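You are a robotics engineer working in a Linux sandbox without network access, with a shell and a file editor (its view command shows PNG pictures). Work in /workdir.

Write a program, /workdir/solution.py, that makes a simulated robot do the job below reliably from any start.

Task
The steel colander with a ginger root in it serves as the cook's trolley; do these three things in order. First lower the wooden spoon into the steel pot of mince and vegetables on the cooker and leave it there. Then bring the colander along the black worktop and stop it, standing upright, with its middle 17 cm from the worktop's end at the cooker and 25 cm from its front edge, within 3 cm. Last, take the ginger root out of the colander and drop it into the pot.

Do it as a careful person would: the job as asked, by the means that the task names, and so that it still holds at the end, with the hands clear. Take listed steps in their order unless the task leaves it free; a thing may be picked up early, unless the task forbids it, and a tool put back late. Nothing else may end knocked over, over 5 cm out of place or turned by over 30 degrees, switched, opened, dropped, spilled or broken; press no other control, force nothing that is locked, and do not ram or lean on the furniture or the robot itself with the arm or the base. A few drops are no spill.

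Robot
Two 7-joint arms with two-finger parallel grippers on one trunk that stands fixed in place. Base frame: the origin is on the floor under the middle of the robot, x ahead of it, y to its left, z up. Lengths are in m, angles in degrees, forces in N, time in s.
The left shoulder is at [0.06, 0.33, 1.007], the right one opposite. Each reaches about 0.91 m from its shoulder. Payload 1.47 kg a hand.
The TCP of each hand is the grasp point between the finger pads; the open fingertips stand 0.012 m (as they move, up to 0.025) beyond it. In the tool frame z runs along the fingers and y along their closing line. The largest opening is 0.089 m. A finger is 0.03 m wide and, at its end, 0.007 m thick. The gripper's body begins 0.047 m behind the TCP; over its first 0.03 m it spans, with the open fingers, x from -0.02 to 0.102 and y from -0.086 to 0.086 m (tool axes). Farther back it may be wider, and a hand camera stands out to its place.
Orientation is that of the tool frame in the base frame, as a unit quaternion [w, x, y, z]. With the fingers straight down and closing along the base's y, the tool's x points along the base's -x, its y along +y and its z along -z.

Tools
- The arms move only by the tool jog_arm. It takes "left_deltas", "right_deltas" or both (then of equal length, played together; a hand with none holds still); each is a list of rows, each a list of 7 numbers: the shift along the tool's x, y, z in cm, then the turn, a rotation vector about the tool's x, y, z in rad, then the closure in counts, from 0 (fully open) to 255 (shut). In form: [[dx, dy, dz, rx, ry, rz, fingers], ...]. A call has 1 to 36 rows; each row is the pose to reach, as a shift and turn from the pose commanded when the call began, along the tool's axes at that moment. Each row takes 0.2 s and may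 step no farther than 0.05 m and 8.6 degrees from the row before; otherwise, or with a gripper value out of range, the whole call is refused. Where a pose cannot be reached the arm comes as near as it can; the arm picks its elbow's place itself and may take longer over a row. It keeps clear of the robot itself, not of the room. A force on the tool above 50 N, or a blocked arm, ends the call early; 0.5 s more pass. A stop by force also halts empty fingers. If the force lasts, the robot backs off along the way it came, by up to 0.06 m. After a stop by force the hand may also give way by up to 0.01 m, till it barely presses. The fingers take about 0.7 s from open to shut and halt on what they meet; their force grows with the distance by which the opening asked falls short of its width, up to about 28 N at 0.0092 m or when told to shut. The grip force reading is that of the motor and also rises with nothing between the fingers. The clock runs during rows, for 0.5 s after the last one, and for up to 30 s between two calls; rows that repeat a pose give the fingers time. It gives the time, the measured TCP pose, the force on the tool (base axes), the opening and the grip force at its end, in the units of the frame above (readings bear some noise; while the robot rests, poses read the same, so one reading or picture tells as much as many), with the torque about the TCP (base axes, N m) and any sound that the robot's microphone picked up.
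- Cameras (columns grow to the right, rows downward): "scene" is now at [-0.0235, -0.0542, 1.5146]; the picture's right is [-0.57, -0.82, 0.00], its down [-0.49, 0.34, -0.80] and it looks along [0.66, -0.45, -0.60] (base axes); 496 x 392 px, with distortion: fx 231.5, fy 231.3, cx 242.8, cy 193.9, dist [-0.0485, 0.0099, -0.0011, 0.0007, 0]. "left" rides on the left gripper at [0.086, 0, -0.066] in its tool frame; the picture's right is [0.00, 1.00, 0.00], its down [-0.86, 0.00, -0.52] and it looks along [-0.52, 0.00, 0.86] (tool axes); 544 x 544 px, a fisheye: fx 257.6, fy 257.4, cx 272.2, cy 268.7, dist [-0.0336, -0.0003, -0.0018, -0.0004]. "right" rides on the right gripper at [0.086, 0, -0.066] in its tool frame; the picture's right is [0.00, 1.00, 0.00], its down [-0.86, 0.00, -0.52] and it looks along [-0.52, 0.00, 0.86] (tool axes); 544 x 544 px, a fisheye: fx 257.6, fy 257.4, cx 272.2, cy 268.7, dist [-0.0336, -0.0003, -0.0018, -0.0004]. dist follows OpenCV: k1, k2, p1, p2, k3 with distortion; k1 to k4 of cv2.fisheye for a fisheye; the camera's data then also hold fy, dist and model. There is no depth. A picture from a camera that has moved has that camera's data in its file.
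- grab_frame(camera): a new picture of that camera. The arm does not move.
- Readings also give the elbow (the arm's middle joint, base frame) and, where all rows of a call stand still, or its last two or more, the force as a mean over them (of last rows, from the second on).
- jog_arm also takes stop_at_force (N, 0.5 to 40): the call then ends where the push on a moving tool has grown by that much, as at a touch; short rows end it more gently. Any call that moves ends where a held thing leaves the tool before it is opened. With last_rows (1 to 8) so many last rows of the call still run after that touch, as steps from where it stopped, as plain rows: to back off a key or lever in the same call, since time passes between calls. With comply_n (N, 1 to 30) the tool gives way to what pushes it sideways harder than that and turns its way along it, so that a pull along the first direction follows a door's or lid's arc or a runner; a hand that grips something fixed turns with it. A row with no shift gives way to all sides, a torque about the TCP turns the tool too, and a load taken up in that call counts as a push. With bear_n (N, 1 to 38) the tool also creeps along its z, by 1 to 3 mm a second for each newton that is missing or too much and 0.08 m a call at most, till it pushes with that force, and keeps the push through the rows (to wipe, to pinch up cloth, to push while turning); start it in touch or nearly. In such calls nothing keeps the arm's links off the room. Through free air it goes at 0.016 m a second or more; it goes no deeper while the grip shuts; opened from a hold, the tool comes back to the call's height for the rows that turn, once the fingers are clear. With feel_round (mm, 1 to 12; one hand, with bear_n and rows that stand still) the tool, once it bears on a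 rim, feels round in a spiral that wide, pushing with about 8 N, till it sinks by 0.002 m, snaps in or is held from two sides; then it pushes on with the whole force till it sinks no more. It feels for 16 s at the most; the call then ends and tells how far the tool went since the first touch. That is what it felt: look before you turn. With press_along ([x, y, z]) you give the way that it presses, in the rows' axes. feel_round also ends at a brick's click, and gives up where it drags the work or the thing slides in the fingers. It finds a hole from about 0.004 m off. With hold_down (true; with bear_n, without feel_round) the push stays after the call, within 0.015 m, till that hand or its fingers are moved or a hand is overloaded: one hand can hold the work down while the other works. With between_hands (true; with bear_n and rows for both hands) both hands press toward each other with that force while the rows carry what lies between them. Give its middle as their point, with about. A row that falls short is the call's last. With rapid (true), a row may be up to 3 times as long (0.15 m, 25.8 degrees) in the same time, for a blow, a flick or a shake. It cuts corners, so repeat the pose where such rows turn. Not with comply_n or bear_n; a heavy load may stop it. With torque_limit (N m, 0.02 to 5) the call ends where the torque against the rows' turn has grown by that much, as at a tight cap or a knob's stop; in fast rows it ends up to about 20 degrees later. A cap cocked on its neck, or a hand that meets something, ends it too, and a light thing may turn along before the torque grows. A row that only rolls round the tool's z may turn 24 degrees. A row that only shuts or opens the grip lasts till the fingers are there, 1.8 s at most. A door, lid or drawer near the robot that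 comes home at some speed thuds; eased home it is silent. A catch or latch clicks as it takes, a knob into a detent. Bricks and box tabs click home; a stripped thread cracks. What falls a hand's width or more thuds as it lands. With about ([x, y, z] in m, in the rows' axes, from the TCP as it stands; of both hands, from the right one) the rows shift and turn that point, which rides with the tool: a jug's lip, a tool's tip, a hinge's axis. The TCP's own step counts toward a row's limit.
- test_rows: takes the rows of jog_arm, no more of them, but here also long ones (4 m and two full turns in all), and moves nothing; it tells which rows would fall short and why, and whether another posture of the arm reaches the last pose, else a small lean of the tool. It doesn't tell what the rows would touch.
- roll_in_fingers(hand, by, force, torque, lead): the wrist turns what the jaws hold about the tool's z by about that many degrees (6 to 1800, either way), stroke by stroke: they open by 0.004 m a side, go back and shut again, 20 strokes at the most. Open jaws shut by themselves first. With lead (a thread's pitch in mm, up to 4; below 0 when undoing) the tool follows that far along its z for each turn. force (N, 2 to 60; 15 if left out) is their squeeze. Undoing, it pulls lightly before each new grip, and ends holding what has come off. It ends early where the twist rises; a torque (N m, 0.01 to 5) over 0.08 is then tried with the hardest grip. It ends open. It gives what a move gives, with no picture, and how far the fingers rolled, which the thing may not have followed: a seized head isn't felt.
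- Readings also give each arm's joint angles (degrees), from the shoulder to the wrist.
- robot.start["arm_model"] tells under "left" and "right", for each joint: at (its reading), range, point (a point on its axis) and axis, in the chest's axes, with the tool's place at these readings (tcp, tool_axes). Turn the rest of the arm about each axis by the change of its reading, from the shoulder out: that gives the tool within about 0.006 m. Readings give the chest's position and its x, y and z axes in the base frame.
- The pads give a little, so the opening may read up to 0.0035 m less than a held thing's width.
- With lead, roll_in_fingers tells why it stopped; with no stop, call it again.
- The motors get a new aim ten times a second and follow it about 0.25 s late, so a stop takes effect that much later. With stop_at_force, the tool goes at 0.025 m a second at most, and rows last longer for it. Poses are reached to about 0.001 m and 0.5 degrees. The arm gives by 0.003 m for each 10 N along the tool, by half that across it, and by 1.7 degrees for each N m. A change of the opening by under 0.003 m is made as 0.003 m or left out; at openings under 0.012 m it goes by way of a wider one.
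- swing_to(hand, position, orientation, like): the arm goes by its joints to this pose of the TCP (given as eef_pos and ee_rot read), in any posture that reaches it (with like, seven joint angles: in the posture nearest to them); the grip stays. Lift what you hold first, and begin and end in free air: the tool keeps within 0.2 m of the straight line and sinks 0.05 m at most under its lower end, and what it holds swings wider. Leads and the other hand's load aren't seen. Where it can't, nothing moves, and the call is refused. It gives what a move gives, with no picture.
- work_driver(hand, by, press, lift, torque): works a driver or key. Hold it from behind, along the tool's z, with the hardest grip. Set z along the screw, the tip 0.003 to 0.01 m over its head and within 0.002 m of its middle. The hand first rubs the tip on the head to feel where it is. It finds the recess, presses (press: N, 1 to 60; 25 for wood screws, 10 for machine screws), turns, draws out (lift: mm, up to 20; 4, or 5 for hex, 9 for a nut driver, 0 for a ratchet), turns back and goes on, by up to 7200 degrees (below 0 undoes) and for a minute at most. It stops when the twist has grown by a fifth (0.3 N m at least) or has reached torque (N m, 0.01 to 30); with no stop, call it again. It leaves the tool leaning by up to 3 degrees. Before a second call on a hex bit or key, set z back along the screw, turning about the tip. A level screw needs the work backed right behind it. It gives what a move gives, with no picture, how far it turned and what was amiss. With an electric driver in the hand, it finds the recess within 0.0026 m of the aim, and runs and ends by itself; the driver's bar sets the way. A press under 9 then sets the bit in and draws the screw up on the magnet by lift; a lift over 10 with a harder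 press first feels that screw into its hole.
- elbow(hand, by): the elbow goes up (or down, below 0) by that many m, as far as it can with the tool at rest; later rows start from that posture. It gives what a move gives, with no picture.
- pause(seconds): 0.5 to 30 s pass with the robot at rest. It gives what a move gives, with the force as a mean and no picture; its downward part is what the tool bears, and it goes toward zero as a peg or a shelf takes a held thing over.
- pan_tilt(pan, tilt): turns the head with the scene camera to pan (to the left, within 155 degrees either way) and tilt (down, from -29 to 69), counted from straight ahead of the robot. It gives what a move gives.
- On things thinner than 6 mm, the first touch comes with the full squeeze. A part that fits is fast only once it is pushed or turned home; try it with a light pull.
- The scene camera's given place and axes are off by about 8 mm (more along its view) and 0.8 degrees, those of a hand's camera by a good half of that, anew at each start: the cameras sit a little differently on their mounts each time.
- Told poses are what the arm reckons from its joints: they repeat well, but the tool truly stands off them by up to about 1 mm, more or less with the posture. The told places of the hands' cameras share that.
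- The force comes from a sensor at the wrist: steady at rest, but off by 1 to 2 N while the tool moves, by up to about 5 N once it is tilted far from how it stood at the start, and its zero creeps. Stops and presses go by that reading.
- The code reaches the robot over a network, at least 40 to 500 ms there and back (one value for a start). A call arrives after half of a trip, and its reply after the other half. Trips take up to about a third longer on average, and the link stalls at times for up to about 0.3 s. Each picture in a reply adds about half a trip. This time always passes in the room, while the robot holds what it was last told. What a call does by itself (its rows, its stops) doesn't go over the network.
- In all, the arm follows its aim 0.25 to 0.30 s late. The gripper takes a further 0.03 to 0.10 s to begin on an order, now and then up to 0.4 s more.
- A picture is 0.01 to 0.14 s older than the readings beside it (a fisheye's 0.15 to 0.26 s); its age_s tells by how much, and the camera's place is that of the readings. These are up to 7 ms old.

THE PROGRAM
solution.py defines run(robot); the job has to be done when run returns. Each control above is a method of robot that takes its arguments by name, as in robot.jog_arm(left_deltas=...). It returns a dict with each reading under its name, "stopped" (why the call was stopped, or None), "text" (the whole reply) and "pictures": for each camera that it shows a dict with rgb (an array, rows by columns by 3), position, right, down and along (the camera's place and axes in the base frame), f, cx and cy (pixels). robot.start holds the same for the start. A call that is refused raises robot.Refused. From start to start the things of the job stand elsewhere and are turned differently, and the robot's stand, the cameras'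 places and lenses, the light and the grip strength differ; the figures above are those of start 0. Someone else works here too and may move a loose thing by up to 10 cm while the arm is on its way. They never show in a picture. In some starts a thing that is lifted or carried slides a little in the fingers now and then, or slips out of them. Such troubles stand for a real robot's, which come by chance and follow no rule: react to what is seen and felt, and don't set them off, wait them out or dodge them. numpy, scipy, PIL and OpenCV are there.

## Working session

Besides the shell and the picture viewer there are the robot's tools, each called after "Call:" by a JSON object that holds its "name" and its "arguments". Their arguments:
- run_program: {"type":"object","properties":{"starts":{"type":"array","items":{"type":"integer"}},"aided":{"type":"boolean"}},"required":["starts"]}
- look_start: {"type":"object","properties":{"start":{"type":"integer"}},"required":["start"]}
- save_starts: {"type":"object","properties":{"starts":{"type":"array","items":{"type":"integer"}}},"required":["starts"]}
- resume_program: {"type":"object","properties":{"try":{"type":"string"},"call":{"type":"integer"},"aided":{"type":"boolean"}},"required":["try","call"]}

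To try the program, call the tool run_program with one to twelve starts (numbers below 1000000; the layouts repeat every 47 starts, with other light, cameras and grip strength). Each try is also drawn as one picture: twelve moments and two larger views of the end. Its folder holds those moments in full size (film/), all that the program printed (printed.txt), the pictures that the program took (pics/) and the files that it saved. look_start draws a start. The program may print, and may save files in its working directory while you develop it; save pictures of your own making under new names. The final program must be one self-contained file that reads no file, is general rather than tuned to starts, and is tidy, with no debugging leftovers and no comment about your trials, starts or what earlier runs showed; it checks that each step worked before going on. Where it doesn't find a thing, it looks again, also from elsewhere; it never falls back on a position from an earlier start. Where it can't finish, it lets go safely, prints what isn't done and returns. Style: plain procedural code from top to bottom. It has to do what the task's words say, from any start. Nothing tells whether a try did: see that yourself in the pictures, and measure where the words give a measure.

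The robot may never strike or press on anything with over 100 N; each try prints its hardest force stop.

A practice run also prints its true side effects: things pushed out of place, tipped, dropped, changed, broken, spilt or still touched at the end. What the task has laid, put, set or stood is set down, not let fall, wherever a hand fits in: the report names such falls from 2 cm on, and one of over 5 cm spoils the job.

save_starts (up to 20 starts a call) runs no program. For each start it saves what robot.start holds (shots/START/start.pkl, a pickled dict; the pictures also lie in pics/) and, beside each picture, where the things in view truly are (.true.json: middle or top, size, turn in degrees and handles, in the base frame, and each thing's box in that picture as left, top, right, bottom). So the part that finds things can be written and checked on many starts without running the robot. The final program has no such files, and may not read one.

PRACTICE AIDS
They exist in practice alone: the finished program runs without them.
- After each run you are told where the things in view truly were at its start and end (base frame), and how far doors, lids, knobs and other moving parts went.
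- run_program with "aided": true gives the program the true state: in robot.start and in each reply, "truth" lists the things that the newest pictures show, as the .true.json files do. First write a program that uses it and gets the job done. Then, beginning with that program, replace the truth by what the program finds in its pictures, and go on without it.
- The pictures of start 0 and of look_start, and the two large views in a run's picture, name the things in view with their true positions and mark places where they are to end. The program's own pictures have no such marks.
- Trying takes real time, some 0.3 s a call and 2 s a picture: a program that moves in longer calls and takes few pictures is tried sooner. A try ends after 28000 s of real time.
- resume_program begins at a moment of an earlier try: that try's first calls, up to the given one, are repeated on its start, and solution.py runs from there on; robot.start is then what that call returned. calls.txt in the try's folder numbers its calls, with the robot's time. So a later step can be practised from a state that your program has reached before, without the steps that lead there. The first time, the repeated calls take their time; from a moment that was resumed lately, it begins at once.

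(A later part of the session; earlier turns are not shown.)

```bash
cd /workdir; ls dev | head -80; cat dev/build.sh; wc -l dev/p1.py dev/p2.py solution.py
```

```text
build.sh
draft1_solution.py
ev.py
ev2.py
head.py
inhand.py
lib.py
p1.py
p1_v1.py
p1_v2.py
p1_v3.py
p2.py
p2_v1.py
p2_v2.py
p2_v3.py
sheet.py
sol.py
t1.py
t10.py
t11.py
t12.py
t13.py
t14.py
t15.py
t2.py
t3.py
t4.py
t5.py
t6.py
t7.py
t8.py
t9.py
tab.py
v.png
wrap.py
#!/bin/sh
cd /workdir
if [ "$1" = final ]; then cat dev/p1.py dev/p2.py > solution.py; else cat dev/p1.py dev/p2.py dev/wrap.py > solution.py; fi
cat dev/p1.py dev/p2.py > dev/sol.py
python -c "import ast;ast.parse(open('solution.py').read())"
   440 dev/p1.py
   806 dev/p2.py
  1335 solution.py
  2581 total
```

```bash
cd /workdir; cat dev/p1.py
```

```text
"""Spoon into the pot, colander along the worktop, ginger out of the colander into the pot.

Every place comes from the hand cameras; only sizes and heights of the kitchen are given.
A pose is [x, y, z, yaw, lean, roll]: yaw is the heading of the hand's camera side, lean
tips the fingers toward that side, and with no lean and no roll they point straight down.
A spoon is [x, y, z, heading, slope]: the tip of its bowl and the way from there to the handle.
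"""
import cv2
import numpy as np
from scipy import ndimage, signal
from scipy.spatial.transform import Rotation

# The kitchen (m)
TOP = 0.92
DEPTH = 0.70
RIM = 1.045
POT_FLOOR = 0.955
FOOD = 0.975
RADIUS = {'pot': 0.134, 'colander': 0.118}
COLANDER_FOOT = 0.06
COLANDER_FLOOR = 0.94
COLANDER_WALL = ([0.055, 0.08, 0.097, 0.105, 0.108], [0.938, 0.96, 0.98, 1.0, RIM])
SPOON_LENGTH = 0.318
SPOON_HALF_WIDTH = ([0, 0.005, 0.015, 0.035, 0.055, 0.08, 0.11, 0.16, 0.318],
                    [0.003, 0.01, 0.017, 0.022, 0.02, 0.013, 0.009, 0.007, 0.007])
SPOON_HALF_THICK = 0.006
GINGER_HEIGHT = 0.028
GOAL_FROM_END = 0.17
GOAL_FROM_FRONT = 0.25

# The robot (m, degrees)
SHOULDER = {'left': np.array([0.06, 0.33, 1.007]), 'right': np.array([0.06, -0.33, 1.007])}
OTHER = {'left': 'right', 'right': 'left'}
OPEN = 0.0888
WRIST = 0.247
CAMERA_IN_TOOL = np.array([0.086, 0.0, -0.066])
LOOK_DOWN = 31.0
LOOK_HEIGHT = RIM + 0.3
TRAVEL_HEIGHT = RIM + 0.2
CARRY_HEIGHT = RIM + 0.115
MAX_STRETCH = 0.644
MAX_TWIST = 140.0
UP = np.array([0.0, 0.0, 1.0])
TRIES = 8
CLEAR_RIM = {'pot': 0.42, 'colander': 0.5}
CLEAR_SHIFT = {'pot': 0.035, 'colander': 0.025}


# ---------------------------------------------------------------- geometry

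def wrap(angle):
    return (np.asarray(angle) + 180.0) % 360.0 - 180.0


def heading(angle):
    a = np.radians(angle)
    return np.stack([np.cos(a), np.sin(a), np.zeros_like(a)], -1)


def bearing(vector):
    vector = np.asarray(vector)
    return np.degrees(np.arctan2(vector[..., 1], vector[..., 0]))


def norm(vector):
    return np.linalg.norm(vector, axis=-1)


def apart(a, b):
    """Level distance between two places."""
    return norm(a[..., :2] - b[..., :2])


def at_height(point, z):
    return np.array([point[0], point[1], z])


def ramp(value, low, high):
    return np.clip((value - low) / (high - low), 0.0, 1.0)


def combinations(*choices):
    return [grid.ravel() for grid in np.meshgrid(*choices, indexing='ij')]


def turned(yaw, lean, roll):
    """Axes whose x has this heading, is raised by lean, and is then rolled about."""
    angles = np.stack(np.broadcast_arrays(yaw, -np.asarray(lean), roll), -1)
    return Rotation.from_euler('ZYX', angles, degrees=True).as_matrix()


def tool_axes(pose):
    return turned(pose[..., 3], pose[..., 4], pose[..., 5]) * [1.0, -1.0, -1.0]


def pose_of(position, axes):
    angles = Rotation.from_matrix(axes * [1.0, -1.0, -1.0]).as_euler('ZYX', degrees=True)
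    return np.concatenate([position, angles * [1.0, -1.0, 1.0]], -1)


def shifted(pose, shift):
    return np.concatenate([pose[..., :3] + shift, pose[..., 3:]], -1)


def lifted(pose, z):
    return shifted(pose, (z - pose[2]) * UP)


def fingertip(opening):
    """How far the fingertips stand beyond the TCP; they swing forward as they shut."""
    return np.sqrt(0.055 ** 2 - (opening / 2 - 0.009) ** 2) - 0.030


def box_points(x, y, z, step=0.014):
    sides = [np.linspace(a, b, int(np.ceil(abs(b - a) / step)) + 1) for a, b in (x, y, z)]
    points = np.stack(combinations(*sides), -1)
    return points[((points == points.min(0)) | (points == points.max(0))).any(1)]


def finger_points(opening, side):
    """Outline of one finger with its linkage, in the tool frame."""
    inner, tip = opening / 2, fingertip(opening)
    knee = np.array([0.0, 0.052 + 0.39 * opening, -0.04 - 0.34 * opening])
    link = np.vstack([np.linspace([0.0, inner + 0.012, tip - 0.04], knee, 4),
                      np.linspace(knee, [0.0, 0.052, -0.088], 3)])
    points = np.vstack([box_points((-0.016, 0.016), (inner, inner + 0.007), (tip - 0.01, tip)),
                        box_points((-0.016, 0.016), (inner, inner + 0.013), (tip - 0.045, tip - 0.01)),
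                        link + [0.009, 0, 0], link - [0.009, 0, 0]])
    return points * [1, side, 1]


def hand_points(opening):
    """Outline of fingers, body, camera, sensor box and wrist, in the tool frame."""
    return np.vstack([finger_points(opening, 1), finger_points(opening, -1),
                      box_points((-0.025, 0.025), (-0.05, 0.05), (-0.09, -0.047), 0.025),
                      box_points((-0.034, 0.034), (-0.048, 0.048), (-0.16, -0.1), 0.035),
                      box_points((0.07, 0.103), (-0.016, 0.016), (-0.098, -0.06), 0.02),
                      box_points((-0.06, -0.035), (-0.016, 0.016), (-0.12, -0.08), 0.04),
                      box_points((-0.045, 0.045), (-0.045, 0.045), (-0.28, -0.19), 0.045)])


def stretch(hand, pose):
    """Least distance from the shoulder to the wrist's centre that this pose needs."""
    fingers = tool_axes(pose)[..., 2]
    to_wrist = pose[..., :3] - WRIST * fingers - SHOULDER[hand]
    along = (to_wrist * fingers).sum(-1)
    return np.hypot(along, np.sqrt(np.maximum(norm(to_wrist) ** 2 - along ** 2, 0.0)) - 0.076)


def twist(hand, pose):
    """Turn of the last joint away from its middle, with the elbow up."""
    return wrap(pose[..., 3] - bearing(pose[..., :3] - SHOULDER[hand]))


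def strain(hand, pose):
    """How awkward a pose is for the arm; infinite where it is out of reach."""
    far, turn = stretch(hand, pose), np.abs(twist(hand, pose))
    near = norm((pose[..., :3] - 0.15 * tool_axes(pose)[..., 2] - SHOULDER[hand])[..., :2])
    cost = 2.5 * ramp(far, 0.59, MAX_STRETCH) ** 2 + ramp(turn, 70, MAX_TWIST) ** 2
    cost = cost + 2 * ramp(-near, -0.27, -0.16) ** 2
    return np.where((far > MAX_STRETCH) | (turn > MAX_TWIST) | (near < 0.16), np.inf, cost)


def within_reach(hand, pose):
    """The pose, drawn in toward the shoulder as far as the arm needs."""
    inward = -heading(bearing(pose[:3] - SHOULDER[hand]))
    tries = shifted(np.tile(pose, (300, 1)), np.arange(300)[:, None] * 0.002 * inward)
    return tries[np.argmax(stretch(hand, tries) <= MAX_STRETCH)]


# ---------------------------------------------------------------- pictures

def project(pic, points):
    """Pixels of base-frame points in a hand camera's fisheye picture."""
    offset = points - pic['position']
    x, y, z = offset @ pic['right'], offset @ pic['down'], offset @ pic['along']
    radius = np.hypot(x, y) + 1e-9
    angle = np.minimum(np.arctan2(radius, z), 1.5)
    scale = angle * np.polyval([*pic['dist'][::-1], 1.0], angle ** 2) / radius
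    return np.stack([pic['cx'] + pic['f'] * x * scale, pic['cy'] + pic['fy'] * y * scale], -1)


def along_ray(pic, points, z):
    """Where the camera's rays through these points come to the height z."""
    rays = points - pic['position']
    return pic['position'] + rays * (z - pic['position'][2]) / np.minimum(rays[..., 2:], -0.01)


def sample(pic, layer, points):
    pixels = project(pic, points)
    values = ndimage.map_coordinates(pic[layer], [pixels[..., 1].ravel(), pixels[..., 0].ravel()], order=1)
    return values.reshape(pixels.shape[:-1])


def with_layers(picture, pose, opening, loaded=False):
    """The camera's data and layers: not hidden by the hand or its load, brightness, and kinds of colour."""
    pic = {key: np.asarray(picture[key], float)
           for key in ('position', 'right', 'down', 'along', 'f', 'fy', 'cx', 'cy', 'dist')}
    rgb = np.asarray(picture['rgb'], np.float32)
    rows, columns = rgb.shape[:2]
    seen = np.zeros((rows, columns), np.uint8)
    cv2.circle(seen, (columns // 2, rows // 2), columns // 2 - 6, 1, -1)
    lit = rgb[seen > 0]
    bright = lit[lit.max(1) >= np.percentile(lit.max(1), 80)] + 1.0
    bright = bright[bright.min(1) / bright.max(1) >= np.median(bright.min(1) / bright.max(1)) - 0.1]
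    white = np.median(bright / bright[:, 1:2], 0) * np.percentile(bright[:, 1], 60)
    body = box_points((-0.022, 0.022), (-0.052, 0.052), (-0.075, -0.049))
    load = [box_points((-0.05, 0.05), (-opening / 2, opening / 2), (0.0, 0.015))] if loaded else []
    for part in [finger_points(opening, 1), finger_points(opening, -1), body] + load:
        hull = cv2.convexHull(project(pic, pose[:3] + part @ tool_axes(pose).T).astype(np.int32))
        cv2.fillConvexPoly(seen, hull, 0)
        cv2.polylines(seen, [hull], True, 0, 9)
    colour = cv2.GaussianBlur(rgb / white.astype(np.float32), (0, 0), 0.7)
    red, green, blue = colour[..., 0], colour[..., 1], colour[..., 2]
    smooth = cv2.GaussianBlur(colour, (0, 0), 1.2)
    value, chroma = smooth.max(2), smooth.max(2) - smooth.min(2)
    pic['seen'] = seen.astype(np.float32)
    pic['red'], pic['green'], pic['blue'] = red, green, blue
    pic['grey'] = np.log(colour.mean(2) + 0.1)
    pic['wood'] = np.maximum(np.min([red - blue, 3 * (green - blue), 5 * (red - green)], 0), 0.0)
    pic['pale'] = np.maximum(np.min([red - blue, 2 * (green - blue), 3 * (red - green), 2 * blue], 0), 0.0)
    pic['vivid'] = ramp(chroma / (value + 0.08), 0.15, 0.3)
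    pic['white'] = ramp(smooth.min(2), 0.65, 0.8)
    pic['bare'] = ((value < 0.5) & (chroma < 0.04 + 0.08 * value)).astype(np.float32)
    return pic


def plane_points(centre, half, step):
    """A level square of points; the first index runs along x, the second along y."""
    offsets = np.arange(-round(half / step), round(half / step) + 1) * step
    x, y = np.meshgrid(offsets, offsets, indexing='ij')
    return centre + np.stack([x, y, np.zeros_like(x)], -1)


# ---------------------------------------------------------------- finding things

def rim_scores(pic, points, radius, step, least_seen):
    """For each point, how well the picture's edges follow a rim of this radius around it."""
    seen = (ndimage.minimum_filter(sample(pic, 'seen', points), 3) > 0.99).astype(float)
    dx, dy = np.gradient(ndimage.gaussian_filter(sample(pic, 'grey', points), 0.001 / step), step)
    edge = (dx + 1j * dy) ** 2 / (dx ** 2 + dy ** 2 + 25.0 ** 2) * seen
    around = plane_points(np.zeros(3), radius + 0.006, step)
    ring = ramp(-np.abs(norm(around) - radius + 0.004), -0.007, -0.004)
    ring /= ring.sum()
    along = ring * np.exp(-2j * np.radians(bearing(around)))
    share = signal.fftconvolve(seen, ring, 'same')
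    return signal.fftconvolve(edge, along, 'same').real / np.maximum(share, least_seen)


def mean_seen(pic, layer, points):
    seen = sample(pic, 'seen', points)
    return (sample(pic, layer, points) * seen).sum() / (seen.sum() + 1e-6)


def find_vessel(pic, vessel, near=None):
    """Middle of the rim of the upright pot or colander, and the score of the fit."""
    radius, holds_food = RADIUS[vessel], vessel == 'pot'
    centre, half, least_seen = (pic['position'], 0.6, 0.55) if near is None else (near, 0.13, 0.35)
    points = plane_points(at_height(centre, RIM), half + radius, 0.003)
    scores = rim_scores(pic, points, radius, 0.003, least_seen) * (apart(points, centre) < half)
    around = heading(np.arange(0.0, 360.0, 5.0))
    best = (None, 0.0)
    for _ in range(6):
        peak = np.unravel_index(scores.argmax(), scores.shape)
        middle, score = points[peak], scores[peak]
        scores[norm(points - middle) < 0.03] = 0
        inside = middle + np.linspace(0.3, 0.85, 12)[:, None, None] * radius * around
        if score < 0.2 or (mean_seen(pic, 'vivid', inside) > 0.6) != holds_food and near is None:
            continue
        if mean_seen(pic, 'white', inside[6:]) > (0.15 if holds_food else 0.4):
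            continue
        close = plane_points(middle, radius + 0.03, 0.001)
        fine = rim_scores(pic, close, radius, 0.001, least_seen) * (norm(close - middle) < 0.012)
        if fine.max() > max(best[1], 0.28):
            best = (close[np.unravel_index(fine.argmax(), fine.shape)], fine.max())
    return best


def find_handles(pic, colander):
    """Heading of the line through the colander's two wire handles."""
    angles = np.arange(0.0, 360.0, 3.0)
    out, across = heading(angles)[:, None], heading(angles + 90)[:, None]
    wire = np.array([[0.146, y, 1, 0] for y in np.linspace(-0.02, 0.02, 7)]
                    + [[x, y, 0, 1] for x in (0.124, 0.13, 0.136) for y in (-0.031, 0.031)])
    points = at_height(colander, RIM - 0.004) + wire[:, :1] * out + wire[:, 1:2] * across
    normal = wire[:, 2:3] * out + wire[:, 3:] * across
    grey = np.array([sample(pic, 'grey', points + d * normal) for d in (-0.008, -0.002, 0, 0.002, 0.008)])
    ridge = np.clip(grey[1:4].max(0) - np.maximum(grey[0], grey[4]), 0, 0.5)
    score = (ridge * sample(pic, 'seen', points)).mean(1).reshape(2, -1).sum(0)
    return angles[score.argmax()]


def spoon_points(spoons, stations):
    """Points of spoons at these distances from their tips."""
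    directions = turned(spoons[..., 3], spoons[..., 4], 0.0)[..., 0]
    return spoons[..., None, :3] + np.asarray(stations)[:, None] * directions[..., None, :]


def spoon_line(spoon):
    return spoon_points(spoon, np.linspace(0.0, SPOON_LENGTH, 65))


def spoon_middle(spoon):
    return spoon_points(spoon, [SPOON_LENGTH / 2])[..., 0, :]


def spoons_around(values):
    """Spoons from rows of their middles, headings and slopes."""
    return np.concatenate([spoon_points(values, [-SPOON_LENGTH / 2])[..., 0, :], values[..., 3:]], -1)


def spoon_scores(pic, spoons, gap):
    """How well the outlines of these spoons part wood colour from the rest of the picture."""
    stations = np.linspace(0.008, SPOON_LENGTH - 0.008, 24)
    width = np.interp(stations, *SPOON_HALF_WIDTH)[:, None]
    line, ends = spoon_points(spoons, stations), spoon_points(spoons, [0.0, SPOON_LENGTH])
    outward = (ends - ends[:, ::-1]) / SPOON_LENGTH
    across = np.cross(line - pic['position'], outward[:, 1:])
    across /= norm(across)[..., None]
    border = np.concatenate([line + width * across, line - width * across, ends, ends], 1)
    normal = np.concatenate([across, -across, outward, outward], 1)
    inner, outer = border - min(gap, 0.006) * normal, border + gap * normal
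    seen = sample(pic, 'seen', inner) * sample(pic, 'seen', outer)
    inner, outer = sample(pic, 'wood', inner), sample(pic, 'wood', outer)
    contrast = (inner - outer) / (inner + outer + 0.08) * seen
    return contrast.sum(1) / np.maximum(seen.sum(1), 0.6 * seen.shape[1])


def refine_spoon(pics, spoon, free):
    """Coarse-to-fine fit of the first so many of: along, across, heading, height, slope."""
    steps = np.array([[*0.008 * heading(spoon[3]), 0, 0], [*0.004 * heading(spoon[3] + 90), 0, 0],
                      [0, 0, 0, 1.5, 0], [0, 0, 0.006, 0, 0], [0, 0, 0, 0, 2.5]])
    moves = np.stack(combinations(*[[0, -1, 1, -2, 2]] * free), -1) @ steps[:free]
    best = np.r_[spoon_middle(spoon), spoon[3:]]
    for scale in 0.6 ** np.arange(5):
        tries = best + moves * scale
        scores = np.mean([spoon_scores(pic, spoons_around(tries), 0.002 + 0.004 * scale) for pic in pics], 0)
        best = tries[scores.argmax()]
    return spoons_around(best), scores.max()


def find_spoon(pic, level):
    """The spoon as it would lie flat on this level, and the score of the fit."""
    step = 0.004
    points = plane_points(at_height(pic['position'], level + SPOON_HALF_THICK), 0.52, step)
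    wood = sample(pic, 'wood', points) * sample(pic, 'seen', points)
    wood = (wood / (wood + 0.25)).astype(np.float32)
    around = plane_points(np.zeros(3), SPOON_LENGTH / 2 + 0.02, step)
    rough = []
    for angle in np.arange(0.0, 360.0, 4.0):
        along, across = around @ heading(angle) + SPOON_LENGTH / 2, around @ heading(angle + 90)
        width = np.interp(along, *SPOON_HALF_WIDTH)
        outside = np.maximum(np.abs(across) - width, np.abs(along - SPOON_LENGTH / 2) - SPOON_LENGTH / 2)
        body, halo = (outside < 0) / np.sqrt(width), (outside > 0.004) & (outside < 0.016)
        kernels = [body / body.sum() - side / side.sum() for side in (halo & (across > 0), halo & (across < 0))]
        match = np.minimum(*[cv2.filter2D(wood, -1, kernel, borderType=cv2.BORDER_CONSTANT) for kernel in kernels])
        peak = np.unravel_index(match.argmax(), match.shape)
        rough.append((match[peak], *points[peak], angle, 0.0))
    best = np.array(max(rough)[1:])
    fits = [refine_spoon([pic], spoons_around(best + [0, 0, 0, flip, 0]), 3) for flip in (0, 180)]
    return max(fits, key=lambda fit: fit[1])


def triangulate_spoon(pics, flat):
    """The spoon at its true height and slope, from its flat fit in the first of two pictures."""
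    shift, z, tilt, flip = combinations(np.arange(-0.08, 0.081, 0.02), np.arange(TOP - 0.006, RIM + 0.03, 0.012),
                                        np.radians(np.arange(-30.0, 31.0, 6.0)), [1.0, -1.0])
    middle, level = spoon_middle(flat), heading(flat[3])
    upward = np.cross(np.cross(level, pics[0]['position'] - middle), level)
    way = flip[:, None] * (np.outer(np.cos(tilt), level) + np.outer(np.sin(tilt), upward / norm(upward)))
    middles = along_ray(pics[0], middle + np.outer(shift, level), z[:, None])
    spoons = spoons_around(np.column_stack([middles, bearing(way), np.degrees(np.arcsin(way[:, 2]))]))
    return refine_spoon(pics, spoons[sum(spoon_scores(pic, spoons, 0.006) for pic in pics).argmax()], 5)


def has_ginger_colour(pic, points):
    colours = np.stack([sample(pic, layer, points) for layer in ('red', 'green', 'blue')], -1) + 0.001
    colours /= colours.sum(1, keepdims=True)
    red, green, blue = np.median(colours, 0)
    even = norm(colours - [red, green, blue]).mean() < 0.045
    return even and 0.36 < blue / red < 0.66 and 0.31 < (red - green) / (red - blue) < 0.48


def find_ginger(pic, level, near, radius, share=1.0):
    """Points that cover the ginger, or that share of it, on this level within radius of near; or None."""
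    step = 0.0015
    points = plane_points(at_height(near, level + GINGER_HEIGHT / 2), radius + 0.07, step)
    seen = sample(pic, 'seen', points) > 0.5
    pale = ndimage.grey_opening(sample(pic, 'pale', points) * seen, footprint=norm(plane_points(0, 3, 1)) < 3.2)
    best, most = None, 0.35
    for limit in np.geomspace(0.05, 0.5, 16):
        labels, _ = ndimage.label(pale > limit)
        areas = np.bincount(labels.ravel()) * step ** 2
        for label in np.flatnonzero((areas > 0.002 * share) & (areas < 0.0062)):
            blob = labels == label
            shape = points[blob]
            spans = np.ptp(shape @ heading(np.arange(0, 180, 10)).T, axis=0)
            fits = 0.07 * share < spans.max() < 0.125 and spans.min() > 0.034 * share
            if not fits or apart(shape.mean(0), near) > radius or not has_ginger_colour(pic, shape):
                continue
            halo = ndimage.binary_dilation(blob, iterations=3) & ~blob
            edge = blob & ~ndimage.binary_erosion(blob, iterations=3)
            contrast = 1 - pale[halo].mean() / pale[edge].mean() - abs(limit / np.median(pale[blob]) - 0.55) / 2
            if contrast > most and (share < 1 or seen[halo].all()):
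                best, most = shape, contrast
    return best


def edge_scores(pics, inside, outward, distances):
    """For lines at these distances from a point on the worktop: where bare black meets lighter."""
    along = np.arange(-0.55, 0.55, 0.01)[:, None] * heading(outward + 90)
    offsets = np.arange(distances[0] - 0.06, distances[-1] + 0.011, 0.002)
    points = at_height(inside, TOP) + offsets[:, None, None] * heading(outward) + along
    total = np.zeros(len(distances))
    index = np.round((distances - offsets[0]) / 0.002).astype(int)
    for pic in pics:
        seen = (sample(pic, 'seen', points) > 0.99) * (norm(points - pic['position']) < 0.75)
        grey = sample(pic, 'grey', points)
        bare = ndimage.uniform_filter1d(sample(pic, 'bare', points) * seen, 27, axis=0)
        rise = ramp(grey[index + 2] - grey[index - 2], 0.08, 0.6) * seen[index + 2] * seen[index - 2]
        total += (rise * ramp(bare[index - 16], 0.6, 0.9)).sum(1) * 0.01
    return total


def find_worktop(pics, inside):
    """The worktop's front corner at the cooker and the heading from its front to the wall."""
    distances = np.arange(0.03, 0.7, 0.002)
    fits = []
    for angle in np.arange(-9.0, 9.1, 1.0):
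        front = edge_scores(pics, inside, angle + 180, distances)
        end = edge_scores(pics, inside, angle + 90, distances)
        fits.append((front.max() + end.max(), angle, front, end))
    _, angle, front, end = max(fits, key=lambda fit: fit[0])
    if min(front.max(), end.max()) < 0.12:
        return None
    front, end = (np.average(distances, weights=(s > 0.7 * s.max()) * s
                             * (np.abs(distances - distances[s.argmax()]) < 0.012)) for s in (front, end))
    steel_strip = 0.008
    corner = at_height(inside, TOP) + front * heading(angle + 180) + (end + steel_strip) * heading(angle + 90)
    return corner, angle
```

```bash
cd /workdir; sed -n 1,420p dev/p2.py
```

```text
# ---------------------------------------------------------------- free space

def worktop_point(job, from_front, from_end):
    return job['corner'] + from_front * heading(job['square']) + from_end * heading(job['square'] - 90)


def on_worktop(job, points, margin):
    offset = points - job['corner']
    back, side = offset @ heading(job['square']), offset @ heading(job['square'] - 90)
    return (back > margin) & (back < DEPTH - margin) & (side > margin)


def clutter_heights(job, ground):
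    """Height of what stands on the worktop: air is wherever a camera saw bare top through it."""
    levels = np.arange(0.008, 0.3, 0.016)
    points = ground + levels[:, None, None, None] * UP
    covered, free = np.zeros(points.shape[:-1], bool), np.zeros(points.shape[:-1], bool)
    for pic in job['pics']:
        seen = (sample(pic, 'seen', points) > 0.99) & on_worktop(job, along_ray(pic, points, TOP), 0.015)
        covered |= seen
        free |= seen & (sample(pic, 'bare', points) > 0.99)
    solid = covered & ~free
    standing = solid & (np.cumsum(solid, 0) > 0.75 * np.arange(1, len(levels) + 1)[:, None, None])
    heights = ndimage.grey_opening((standing * (levels[:, None, None] + 0.008)).max(0), 2)
    return TOP + heights * on_worktop(job, ground, 0.02)


def free_space(job, centre, half, clutter=True, colander=True, ignore=()):
    """Distances to the things around centre, leaving out what stands at the points to ignore."""
    step = 0.005
    ground = plane_points(at_height(centre, TOP), half, step)
    heights = clutter_heights(job, ground) if clutter else ground[..., 2].copy()
    for point in ignore:
        heights[apart(ground, point) < 0.017] = TOP
    radius = apart(ground, job['colander'])
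    handles = (radius < 0.152) & (np.abs((ground - job['colander']) @ heading(job['handles'] + 90)) < 0.038)
    heights[(radius < RADIUS['colander'] + 0.015) | ndimage.binary_dilation(handles, iterations=3)] = TOP
    if colander:
        heights[handles] = RIM
        bowl = radius < RADIUS['colander'] + 0.002
        heights[bowl] = np.interp(radius[bowl], *COLANDER_WALL, left=TOP)
    beyond_rim = apart(ground, job['pot']) - RADIUS['pot']
    heights[beyond_rim < 0.04] = RIM - 0.018
    heights[beyond_rim < 0.005] = RIM
    heights[beyond_rim < -0.009] = FOOD
    if job['spoon from pot'] is not None:
        for point in spoon_line(shifted(job['spoon from pot'], job['pot'])):
            under = apart(ground, point) < (0.022 if point[2] < FOOD + 0.02 else 0.01)
            heights[under] = np.maximum(heights[under], point[2] + SPOON_HALF_THICK)
    heights[(ground - job['corner']) @ heading(job['square']) > DEPTH + 0.01] = 2.0
    solid = (heights[..., None] >= TOP + np.arange(70) * step) & (heights[..., None] > TOP + 0.004)
    solid[0, 0, 0] = True
    distance = ndimage.distance_transform_edt(~solid, step) - ndimage.distance_transform_edt(solid, step)
    return {'origin': ground[0, 0], 'step': step, 'distance': distance - step / 2}


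def distances(space, points):
    index = (points - space['origin']) / space['step']
    values = ndimage.map_coordinates(space['distance'], index.reshape(-1, 3).T, order=1, cval=0.1)
    return values.reshape(points.shape[:-1])


def clearance(space, poses, outline):
    """Least distance between an outline that rides with the tool and the things around it."""
    points = poses[:, None, :3] + np.einsum('nij,mj->nmi', tool_axes(poses), outline)
    above_top = points[:, outline[:, 2] < -0.035, 2].min(1) - TOP
    return np.minimum(distances(space, points).min(1), above_top)


def cheapest(cost, space, poses, outline, wanted):
    """Index and cost of the best pose once a gap under the wanted one is counted; None if none fits."""
    best, least = None, np.inf
    order = np.argsort(cost)
    for start in range(0, len(order), 200):
        batch = order[start:start + 200]
        if not cost[batch[0]] < least:
            break
        gap = clearance(space, poses[batch], outline)
        total = np.where(gap > 0.001, cost[batch] + 6 * ramp(-gap, -wanted, 0.0) ** 2, np.inf)
        if total.min() < least:
            best, least = batch[total.argmin()], total.min()
    return best, least


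# ---------------------------------------------------------------- moving

def hand_pose(job, hand):
    w, x, y, z = job['reading'][hand + '_ee_rot']
    return pose_of(np.array(job['reading'][hand + '_eef_pos']), Rotation.from_quat([x, y, z, w]).as_matrix())


def opening_of(job, hand):
    return job['reading'][hand + '_width']


def holds(job, hand):
    return job['opening'][hand] == 0 and opening_of(job, hand) > 0.004


def jog(job, hand, rows, **options):
    """Plays rows of shifts and turns with the fingers as last set. True if nothing stopped them."""
    closure = int(round(255 * (1 - job['opening'][hand] / OPEN)))
    options[hand + '_deltas'] = [[*map(float, row), closure] for row in rows]
    try:
        job['reading'] = job['robot'].jog_arm(**options)
    except job['robot'].Refused as refusal:
        print('A move was refused:', refusal)
        return False
    return not job['reading']['stopped']


def set_fingers(job, hand, opening):
    job['opening'][hand] = opening
    jog(job, hand, np.zeros((2, 6)))


def line_to(job, hand, target, step):
    """Poses on the way to target, eased at both ends, turning the way the last joint has room for."""
    start, end = hand_pose(job, hand), np.array(target, float)
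    model = job['robot'].start['arm_model'][hand]
    wound = -np.sign(np.dot(model['axis'][6], model['tool_axes'][2])) * job['reading'][hand + '_joint angles'][6]
    start[3] = bearing(start[:3] - SHOULDER[hand]) + wound + wrap(twist(hand, start) - wound)
    end[3] = bearing(end[:3] - SHOULDER[hand]) + twist(hand, end)
    path = np.array([start] + [within_reach(hand, pose) for pose in np.linspace(start, end, 16)[1:]])
    gaps = np.abs(np.diff(path, axis=0)) + 1e-9
    way = np.r_[0.0, np.cumsum(np.maximum(norm(gaps[:, :3]) / step, gaps[:, 3:].sum(1) / 7.5))]
    ticks = np.arange(1, np.ceil(way[-1]) + 3)
    speed = np.minimum(np.minimum(ticks, ticks[::-1]) / 2.5, 1.0)
    return np.column_stack([np.interp(np.cumsum(speed) / speed.sum() * way[-1], way, values) for values in path.T])


def is_at(job, hand, pose, distance=0.008, angle=4.0):
    now = hand_pose(job, hand)
    turn = Rotation.from_matrix(tool_axes(now).T @ tool_axes(pose)).magnitude()
    return norm((now - pose)[:3]) < distance and np.degrees(turn) < angle


def move(job, hand, target, step=0.03, **options):
    """Goes straight to target, or as near to it as the arm reaches. True if it got there."""
    poses = line_to(job, hand, target, step)
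    for part in np.array_split(poses, int(np.ceil(len(poses) / 22))):
        now = hand_pose(job, hand)
        shifts = 100 * (part[:, :3] - now[:3]) @ tool_axes(now)
        turns = Rotation.from_matrix(tool_axes(now).T @ tool_axes(part)).as_rotvec()
        if not jog(job, hand, np.hstack([shifts, turns]), **options):
            return False
    return is_at(job, hand, poses[-1])


def lower(job, hand, target, touch=3.0):
    """Feels down to target; returns how far above it a touch of this force stopped the hand."""
    move(job, hand, target, 0.01, stop_at_force=touch)
    return hand_pose(job, hand)[2] - target[2]


def rise(job, hand, z):
    now = hand_pose(job, hand)
    return now[2] > z - 0.005 or move(job, hand, lifted(now, z))


def raise_elbow(job, hand):
    """Brings an elbow that has drifted to one side up again, away from the things on the worktop."""
    pose = hand_pose(job, hand)
    to_wrist = pose[:3] - WRIST * tool_axes(pose)[:, 2] - SHOULDER[hand]
    if abs((job['reading'][hand + '_elbow'] - SHOULDER[hand]) @ heading(bearing(to_wrist) + 90)) > 0.08:
        try:
            job['reading'] = job['robot'].elbow(hand=hand, by=0.4)
        except job['robot'].Refused as refusal:
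            print('The elbow was not raised:', refusal)


def fly(job, hand, target, opening):
    """Goes up, over everything and down to target; an empty hand takes this opening on the way."""
    rise(job, hand, TRAVEL_HEIGHT)
    raise_elbow(job, hand)
    if not holds(job, hand):
        job['opening'][hand] = opening
    if target[2] < TRAVEL_HEIGHT - 0.01:
        move(job, hand, lifted(target, TRAVEL_HEIGHT), 0.045)
    return move(job, hand, target, 0.045)


def park(job, hand):
    rest = np.array([0.35, 1.12 * SHOULDER[hand][1], 1.3, 0.0, LOOK_DOWN, 0.0])
    if not is_at(job, hand, rest, 0.03, 10.0):
        fly(job, hand, rest, OPEN)


def travel(job, hand, target, opening=OPEN):
    park(job, OTHER[hand])
    return fly(job, hand, target, opening)


def let_go(job, hand, opening):
    set_fingers(job, hand, opening)
    rise(job, hand, CARRY_HEIGHT)


def put_back(job, hand, pose):
    """Sets down what the hand still holds where it was taken."""
    if holds(job, hand):
        travel(job, hand, lifted(pose, CARRY_HEIGHT))
        lower(job, hand, shifted(pose, -0.005 * UP))
    let_go(job, hand, min(opening_of(job, hand) + 0.03, OPEN))


# ---------------------------------------------------------------- looking

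def take_picture(job, hand):
    picture = job['robot'].grab_frame(camera=hand)['pictures'][hand]
    return with_layers(picture, hand_pose(job, hand), opening_of(job, hand), holds(job, hand))


def is_above(pic, point):
    return pic['position'][2] > LOOK_HEIGHT - 0.02 and apart(pic['position'], point) < 0.12


def note_vessel(job, pic, vessel, middle):
    job[vessel] = middle
    if vessel == 'colander' and pic['position'][2] > LOOK_HEIGHT - 0.02:
        job['handles'] = find_handles(pic, middle)


def has_moved(job, pic, vessel):
    """Whether the picture shows the pot or colander away from its known place, which is kept up to date."""
    middle, score = find_vessel(pic, vessel, job[vessel])
    moved = score > CLEAR_RIM[vessel] and apart(middle, job[vessel]) > CLEAR_SHIFT[vessel]
    if moved or score > CLEAR_RIM[vessel] and is_above(pic, middle):
        note_vessel(job, pic, vessel, middle)
    return moved


def nearer_hand(point):
    return min(SHOULDER, key=lambda hand: apart(point, SHOULDER[hand]))


def look_pose(hand, point):
    """The pose that has the camera straight above point, or as near to that as the arm gets."""
    yaw = bearing(point - SHOULDER[hand])
    camera = SHOULDER[hand] + max(apart(point, SHOULDER[hand]) - 0.04, 0.34) * heading(yaw)
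    pose = np.array([*at_height(camera, LOOK_HEIGHT), yaw, LOOK_DOWN, 0.0])
    return within_reach(hand, shifted(pose, -tool_axes(pose) @ CAMERA_IN_TOOL))


def look_at(job, point, hand=None):
    hand = hand or nearer_hand(point)
    if not is_at(job, hand, look_pose(hand, point), 0.02):
        travel(job, hand, look_pose(hand, point))
    pic = take_picture(job, hand)
    job['pics'] = job['pics'][-11:] + [pic]
    for vessel in RADIUS:
        if job[vessel] is not None:
            has_moved(job, pic, vessel)
    return pic


def lookouts(first):
    """Places to look at: the likely one, then around it, then all along the kitchen."""
    around = [] if first is None else [first] + [first + 0.15 * heading(angle) for angle in (90, 270, 180, 0)]
    return around + [np.array([0.5, y, TOP]) for y in (-0.9, -0.6, -0.3, 0.0, 0.3, 0.6)]


def locate_vessel(job, vessel):
    """Finds the pot or colander in a picture from nearly straight above it."""
    for place in lookouts(job[vessel]):
        for _ in range(2):
            pic = look_at(job, place)
            middle, score = find_vessel(pic, vessel)
            if score < CLEAR_RIM[vessel]:
                break
            if apart(middle, place) < 0.1:
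                note_vessel(job, pic, vessel, middle)
                return True
            place = middle
    return False


def colander_in_place(job, hand):
    """Whether the colander under the hand is seen where it was last; its place is noted anew."""
    middle, score = find_vessel(take_picture(job, hand), 'colander', job['colander'])
    in_place = score > 0.33 and apart(middle, job['colander']) < 0.015
    if in_place or score > 0.42:
        job['colander'] = middle
    return in_place


def survey(job):
    """Finds the pot, the colander and the worktop's edges."""
    for hand in SHOULDER:
        park(job, hand)
    job['pics'] = [take_picture(job, hand) for hand in SHOULDER]
    for vessel in RADIUS:
        job[vessel] = max((find_vessel(pic, vessel) for pic in job['pics']), key=lambda fit: fit[1])[0]
    if not (locate_vessel(job, 'pot') and locate_vessel(job, 'colander')):
        return False
    for place in lookouts((job['pot'] + job['colander']) / 2):
        worktop = find_worktop(job['pics'], job['colander'])
        if worktop is not None:
            job['corner'], job['square'] = worktop
            return True
        look_at(job, place)
    return False


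# ---------------------------------------------------------------- the spoon

def spot_spoon(pic):
    return max((find_spoon(pic, level) for level in (TOP, RIM - 0.03)), key=lambda fit: fit[1])


def locate_spoon(job, likely):
    """The spoon, from two pictures taken above it; None if it is nowhere to be seen."""
    for place in lookouts(likely):
        hand = nearer_hand(place)
        first = look_at(job, place, hand)
        flat, score = spot_spoon(first)
        if score > 0.2 and apart(spoon_middle(flat), place) > 0.12:
            hand = nearer_hand(spoon_middle(flat))
            first = look_at(job, spoon_middle(flat), hand)
            flat, score = spot_spoon(first)
        if score < 0.2:
            continue
        across, here = heading(flat[3] + 90), hand_pose(job, hand)
        sides = [first['position'] + shift * across for shift in (-0.12, 0.12)]
        side = max(sides, key=lambda point: abs((look_pose(hand, point) - here)[:3] @ across))
        pics = [first, look_at(job, side, hand)]
        spoon, score = triangulate_spoon(pics, flat)
        middle = spoon_middle(spoon)
        if middle[2] < TOP + 0.045 and abs(spoon[4]) < 6 and on_worktop(job, middle, 0.0):
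            lying = spoons_around(np.r_[at_height(middle, TOP + SPOON_HALF_THICK), spoon[3], 0.0])
            spoon, score = refine_spoon(pics, lying, 3)
        if score > 0.27:
            return spoon
    return None


def is_in_pot(job, spoon):
    low_end = min(spoon_points(spoon, [0.0, SPOON_LENGTH]), key=lambda point: point[2])
    return apart(low_end, job['pot']) < RADIUS['pot'] and low_end[2] < RIM - 0.045 and abs(spoon[4]) > 10


def spoon_grasp(spoon, station, flip, lean):
    """Pose that pinches the spoon this far from its tip, with the pads' corners just off what it lies on."""
    point, tilt = spoon_points(spoon, [station])[0], np.radians(lean)
    pose = np.array([0.0, 0.0, 0.0, spoon[3] + flip, lean, 0.0])
    corner = tool_axes(pose) @ [-0.016 * np.clip(lean / 20, -1, 1), 0.0, fingertip(0.014)]
    lowest = fingertip(0.014) * np.cos(tilt) + 0.016 * abs(np.sin(tilt))
    return shifted(pose, at_height(point - corner, point[2] - SPOON_HALF_THICK + lowest + 0.0015))


def spoon_held(pose, spoon):
    """The pose in which the spoon was taken, and its tip and axes in the tool frame."""
    axes = tool_axes(pose)
    return {'pose': pose, 'tip': (spoon[:3] - pose[:3]) @ axes, 'axes': axes.T @ turned(spoon[3], spoon[4], 0.0)}


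def poses_carrying(held, tips, axes):
    """Poses of the tool that put the held spoon's tip and axes there."""
    tool = axes @ held['axes'].T
    return pose_of(tips - tool @ held['tip'], tool)


def plan_lowering(job, hand, held, space):
    """Poses with the spoon level over the pot, and with its bowl in the food and its handle on the rim."""
    angle, roll, aside = combinations(np.arange(0.0, 360.0, 10.0), np.arange(-30.0, 31.0, 10.0), [-0.025, 0.0, 0.025])
    inward, outward = np.sqrt(0.075 ** 2 - aside ** 2), np.sqrt(0.129 ** 2 - aside ** 2)
    tips = at_height(job['pot'], POT_FLOOR) - inward[:, None] * heading(angle) + aside[:, None] * heading(angle + 90)
    slope = np.degrees(np.arctan2(RIM + SPOON_HALF_THICK - POT_FLOOR, inward + outward))
    rest = poses_carrying(held, tips, turned(angle, slope, roll))
    over = poses_carrying(held, tips + (RIM + 0.05 - POT_FLOOR) * UP, turned(angle, 0.0, roll))
    cost = strain(hand, shifted(rest, 0.04 * UP)) + 0.3 * strain(hand, over) + (roll / 15) ** 2 + (aside / 0.035) ** 2
    cost += 0.3 * (wrap(rest[:, 3] - held['pose'][3]) / 120) ** 2
    handle_end = held['tip'] + SPOON_LENGTH * held['axes'][:, 0]
    cost[distances(space, rest[:, :3] + tool_axes(rest) @ handle_end) < 0.015] = np.inf
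    best, least = cheapest(cost, space, rest, hand_points(0.032), 0.018)
    return None if best is None else {'cost': least, 'over': over[best], 'rest': rest[best]}


def plan_spoon(job, spoon):
    """The hand and grasp that best serve both taking the spoon and lowering it into the pot."""
    around_spoon = free_space(job, spoon_line(spoon)[40], 0.2, ignore=spoon_line(spoon))
    around_pot = free_space(job, job['pot'], 0.3, clutter=False)
    station, flip, lean = combinations(np.arange(0.13, 0.3, 0.02), [0.0, 180.0], np.arange(-30.0, 31.0, 6.0))
    grasps = np.column_stack([station, flip, lean])
    poses = np.array([spoon_grasp(spoon, *grasp) for grasp in grasps])
    gap = clearance(around_spoon, poses, hand_points(0.05))
    cost = (lean / 18) ** 2 + ((station - 0.165) / 0.06) ** 2 + 6 * ramp(-gap, -0.02, 0.0) ** 2
    options = sorted((total, hand, index) for hand in SHOULDER
                     for index, total in enumerate(cost + strain(hand, shifted(poses, 0.02 * UP))) if gap[index] > 0.001)
    best, least = None, np.inf
    for total, hand, index in options:
        if not total < least:
            break
        lowering = plan_lowering(job, hand, spoon_held(poses[index], spoon), around_pot)
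        if lowering is not None and total + lowering['cost'] < least:
            best, least = (hand, grasps[index]), total + lowering['cost']
    return best


def spoon_still_there(job, hand, spoon):
    """The spoon as a closer picture shows it; None if it has gone from its place."""
    closer, score = refine_spoon([take_picture(job, hand)], spoon, 3)
    return closer if score > 0.3 and apart(spoon_middle(closer), spoon_middle(spoon)) < 0.024 else None


def take_spoon(job, hand, spoon, grasp):
    """Pinches the spoon's handle. Returns how the spoon sits in the hand, or None."""
    pose = spoon_grasp(spoon, *grasp)
    travel(job, hand, lifted(pose, CARRY_HEIGHT), 0.05)
    if has_moved(job, take_picture(job, hand), 'colander') or lower(job, hand, shifted(pose, 0.08 * UP), 4.0) > 0.01:
        return None
    spoon = spoon_still_there(job, hand, spoon)
    if spoon is None or lower(job, hand, shifted(spoon_grasp(spoon, *grasp), -0.015 * UP)) > 0.025:
        return None
    move(job, hand, shifted(hand_pose(job, hand), 0.002 * UP))
    if spoon_still_there(job, hand, spoon) is None:
        return None
    set_fingers(job, hand, 0.0)
```

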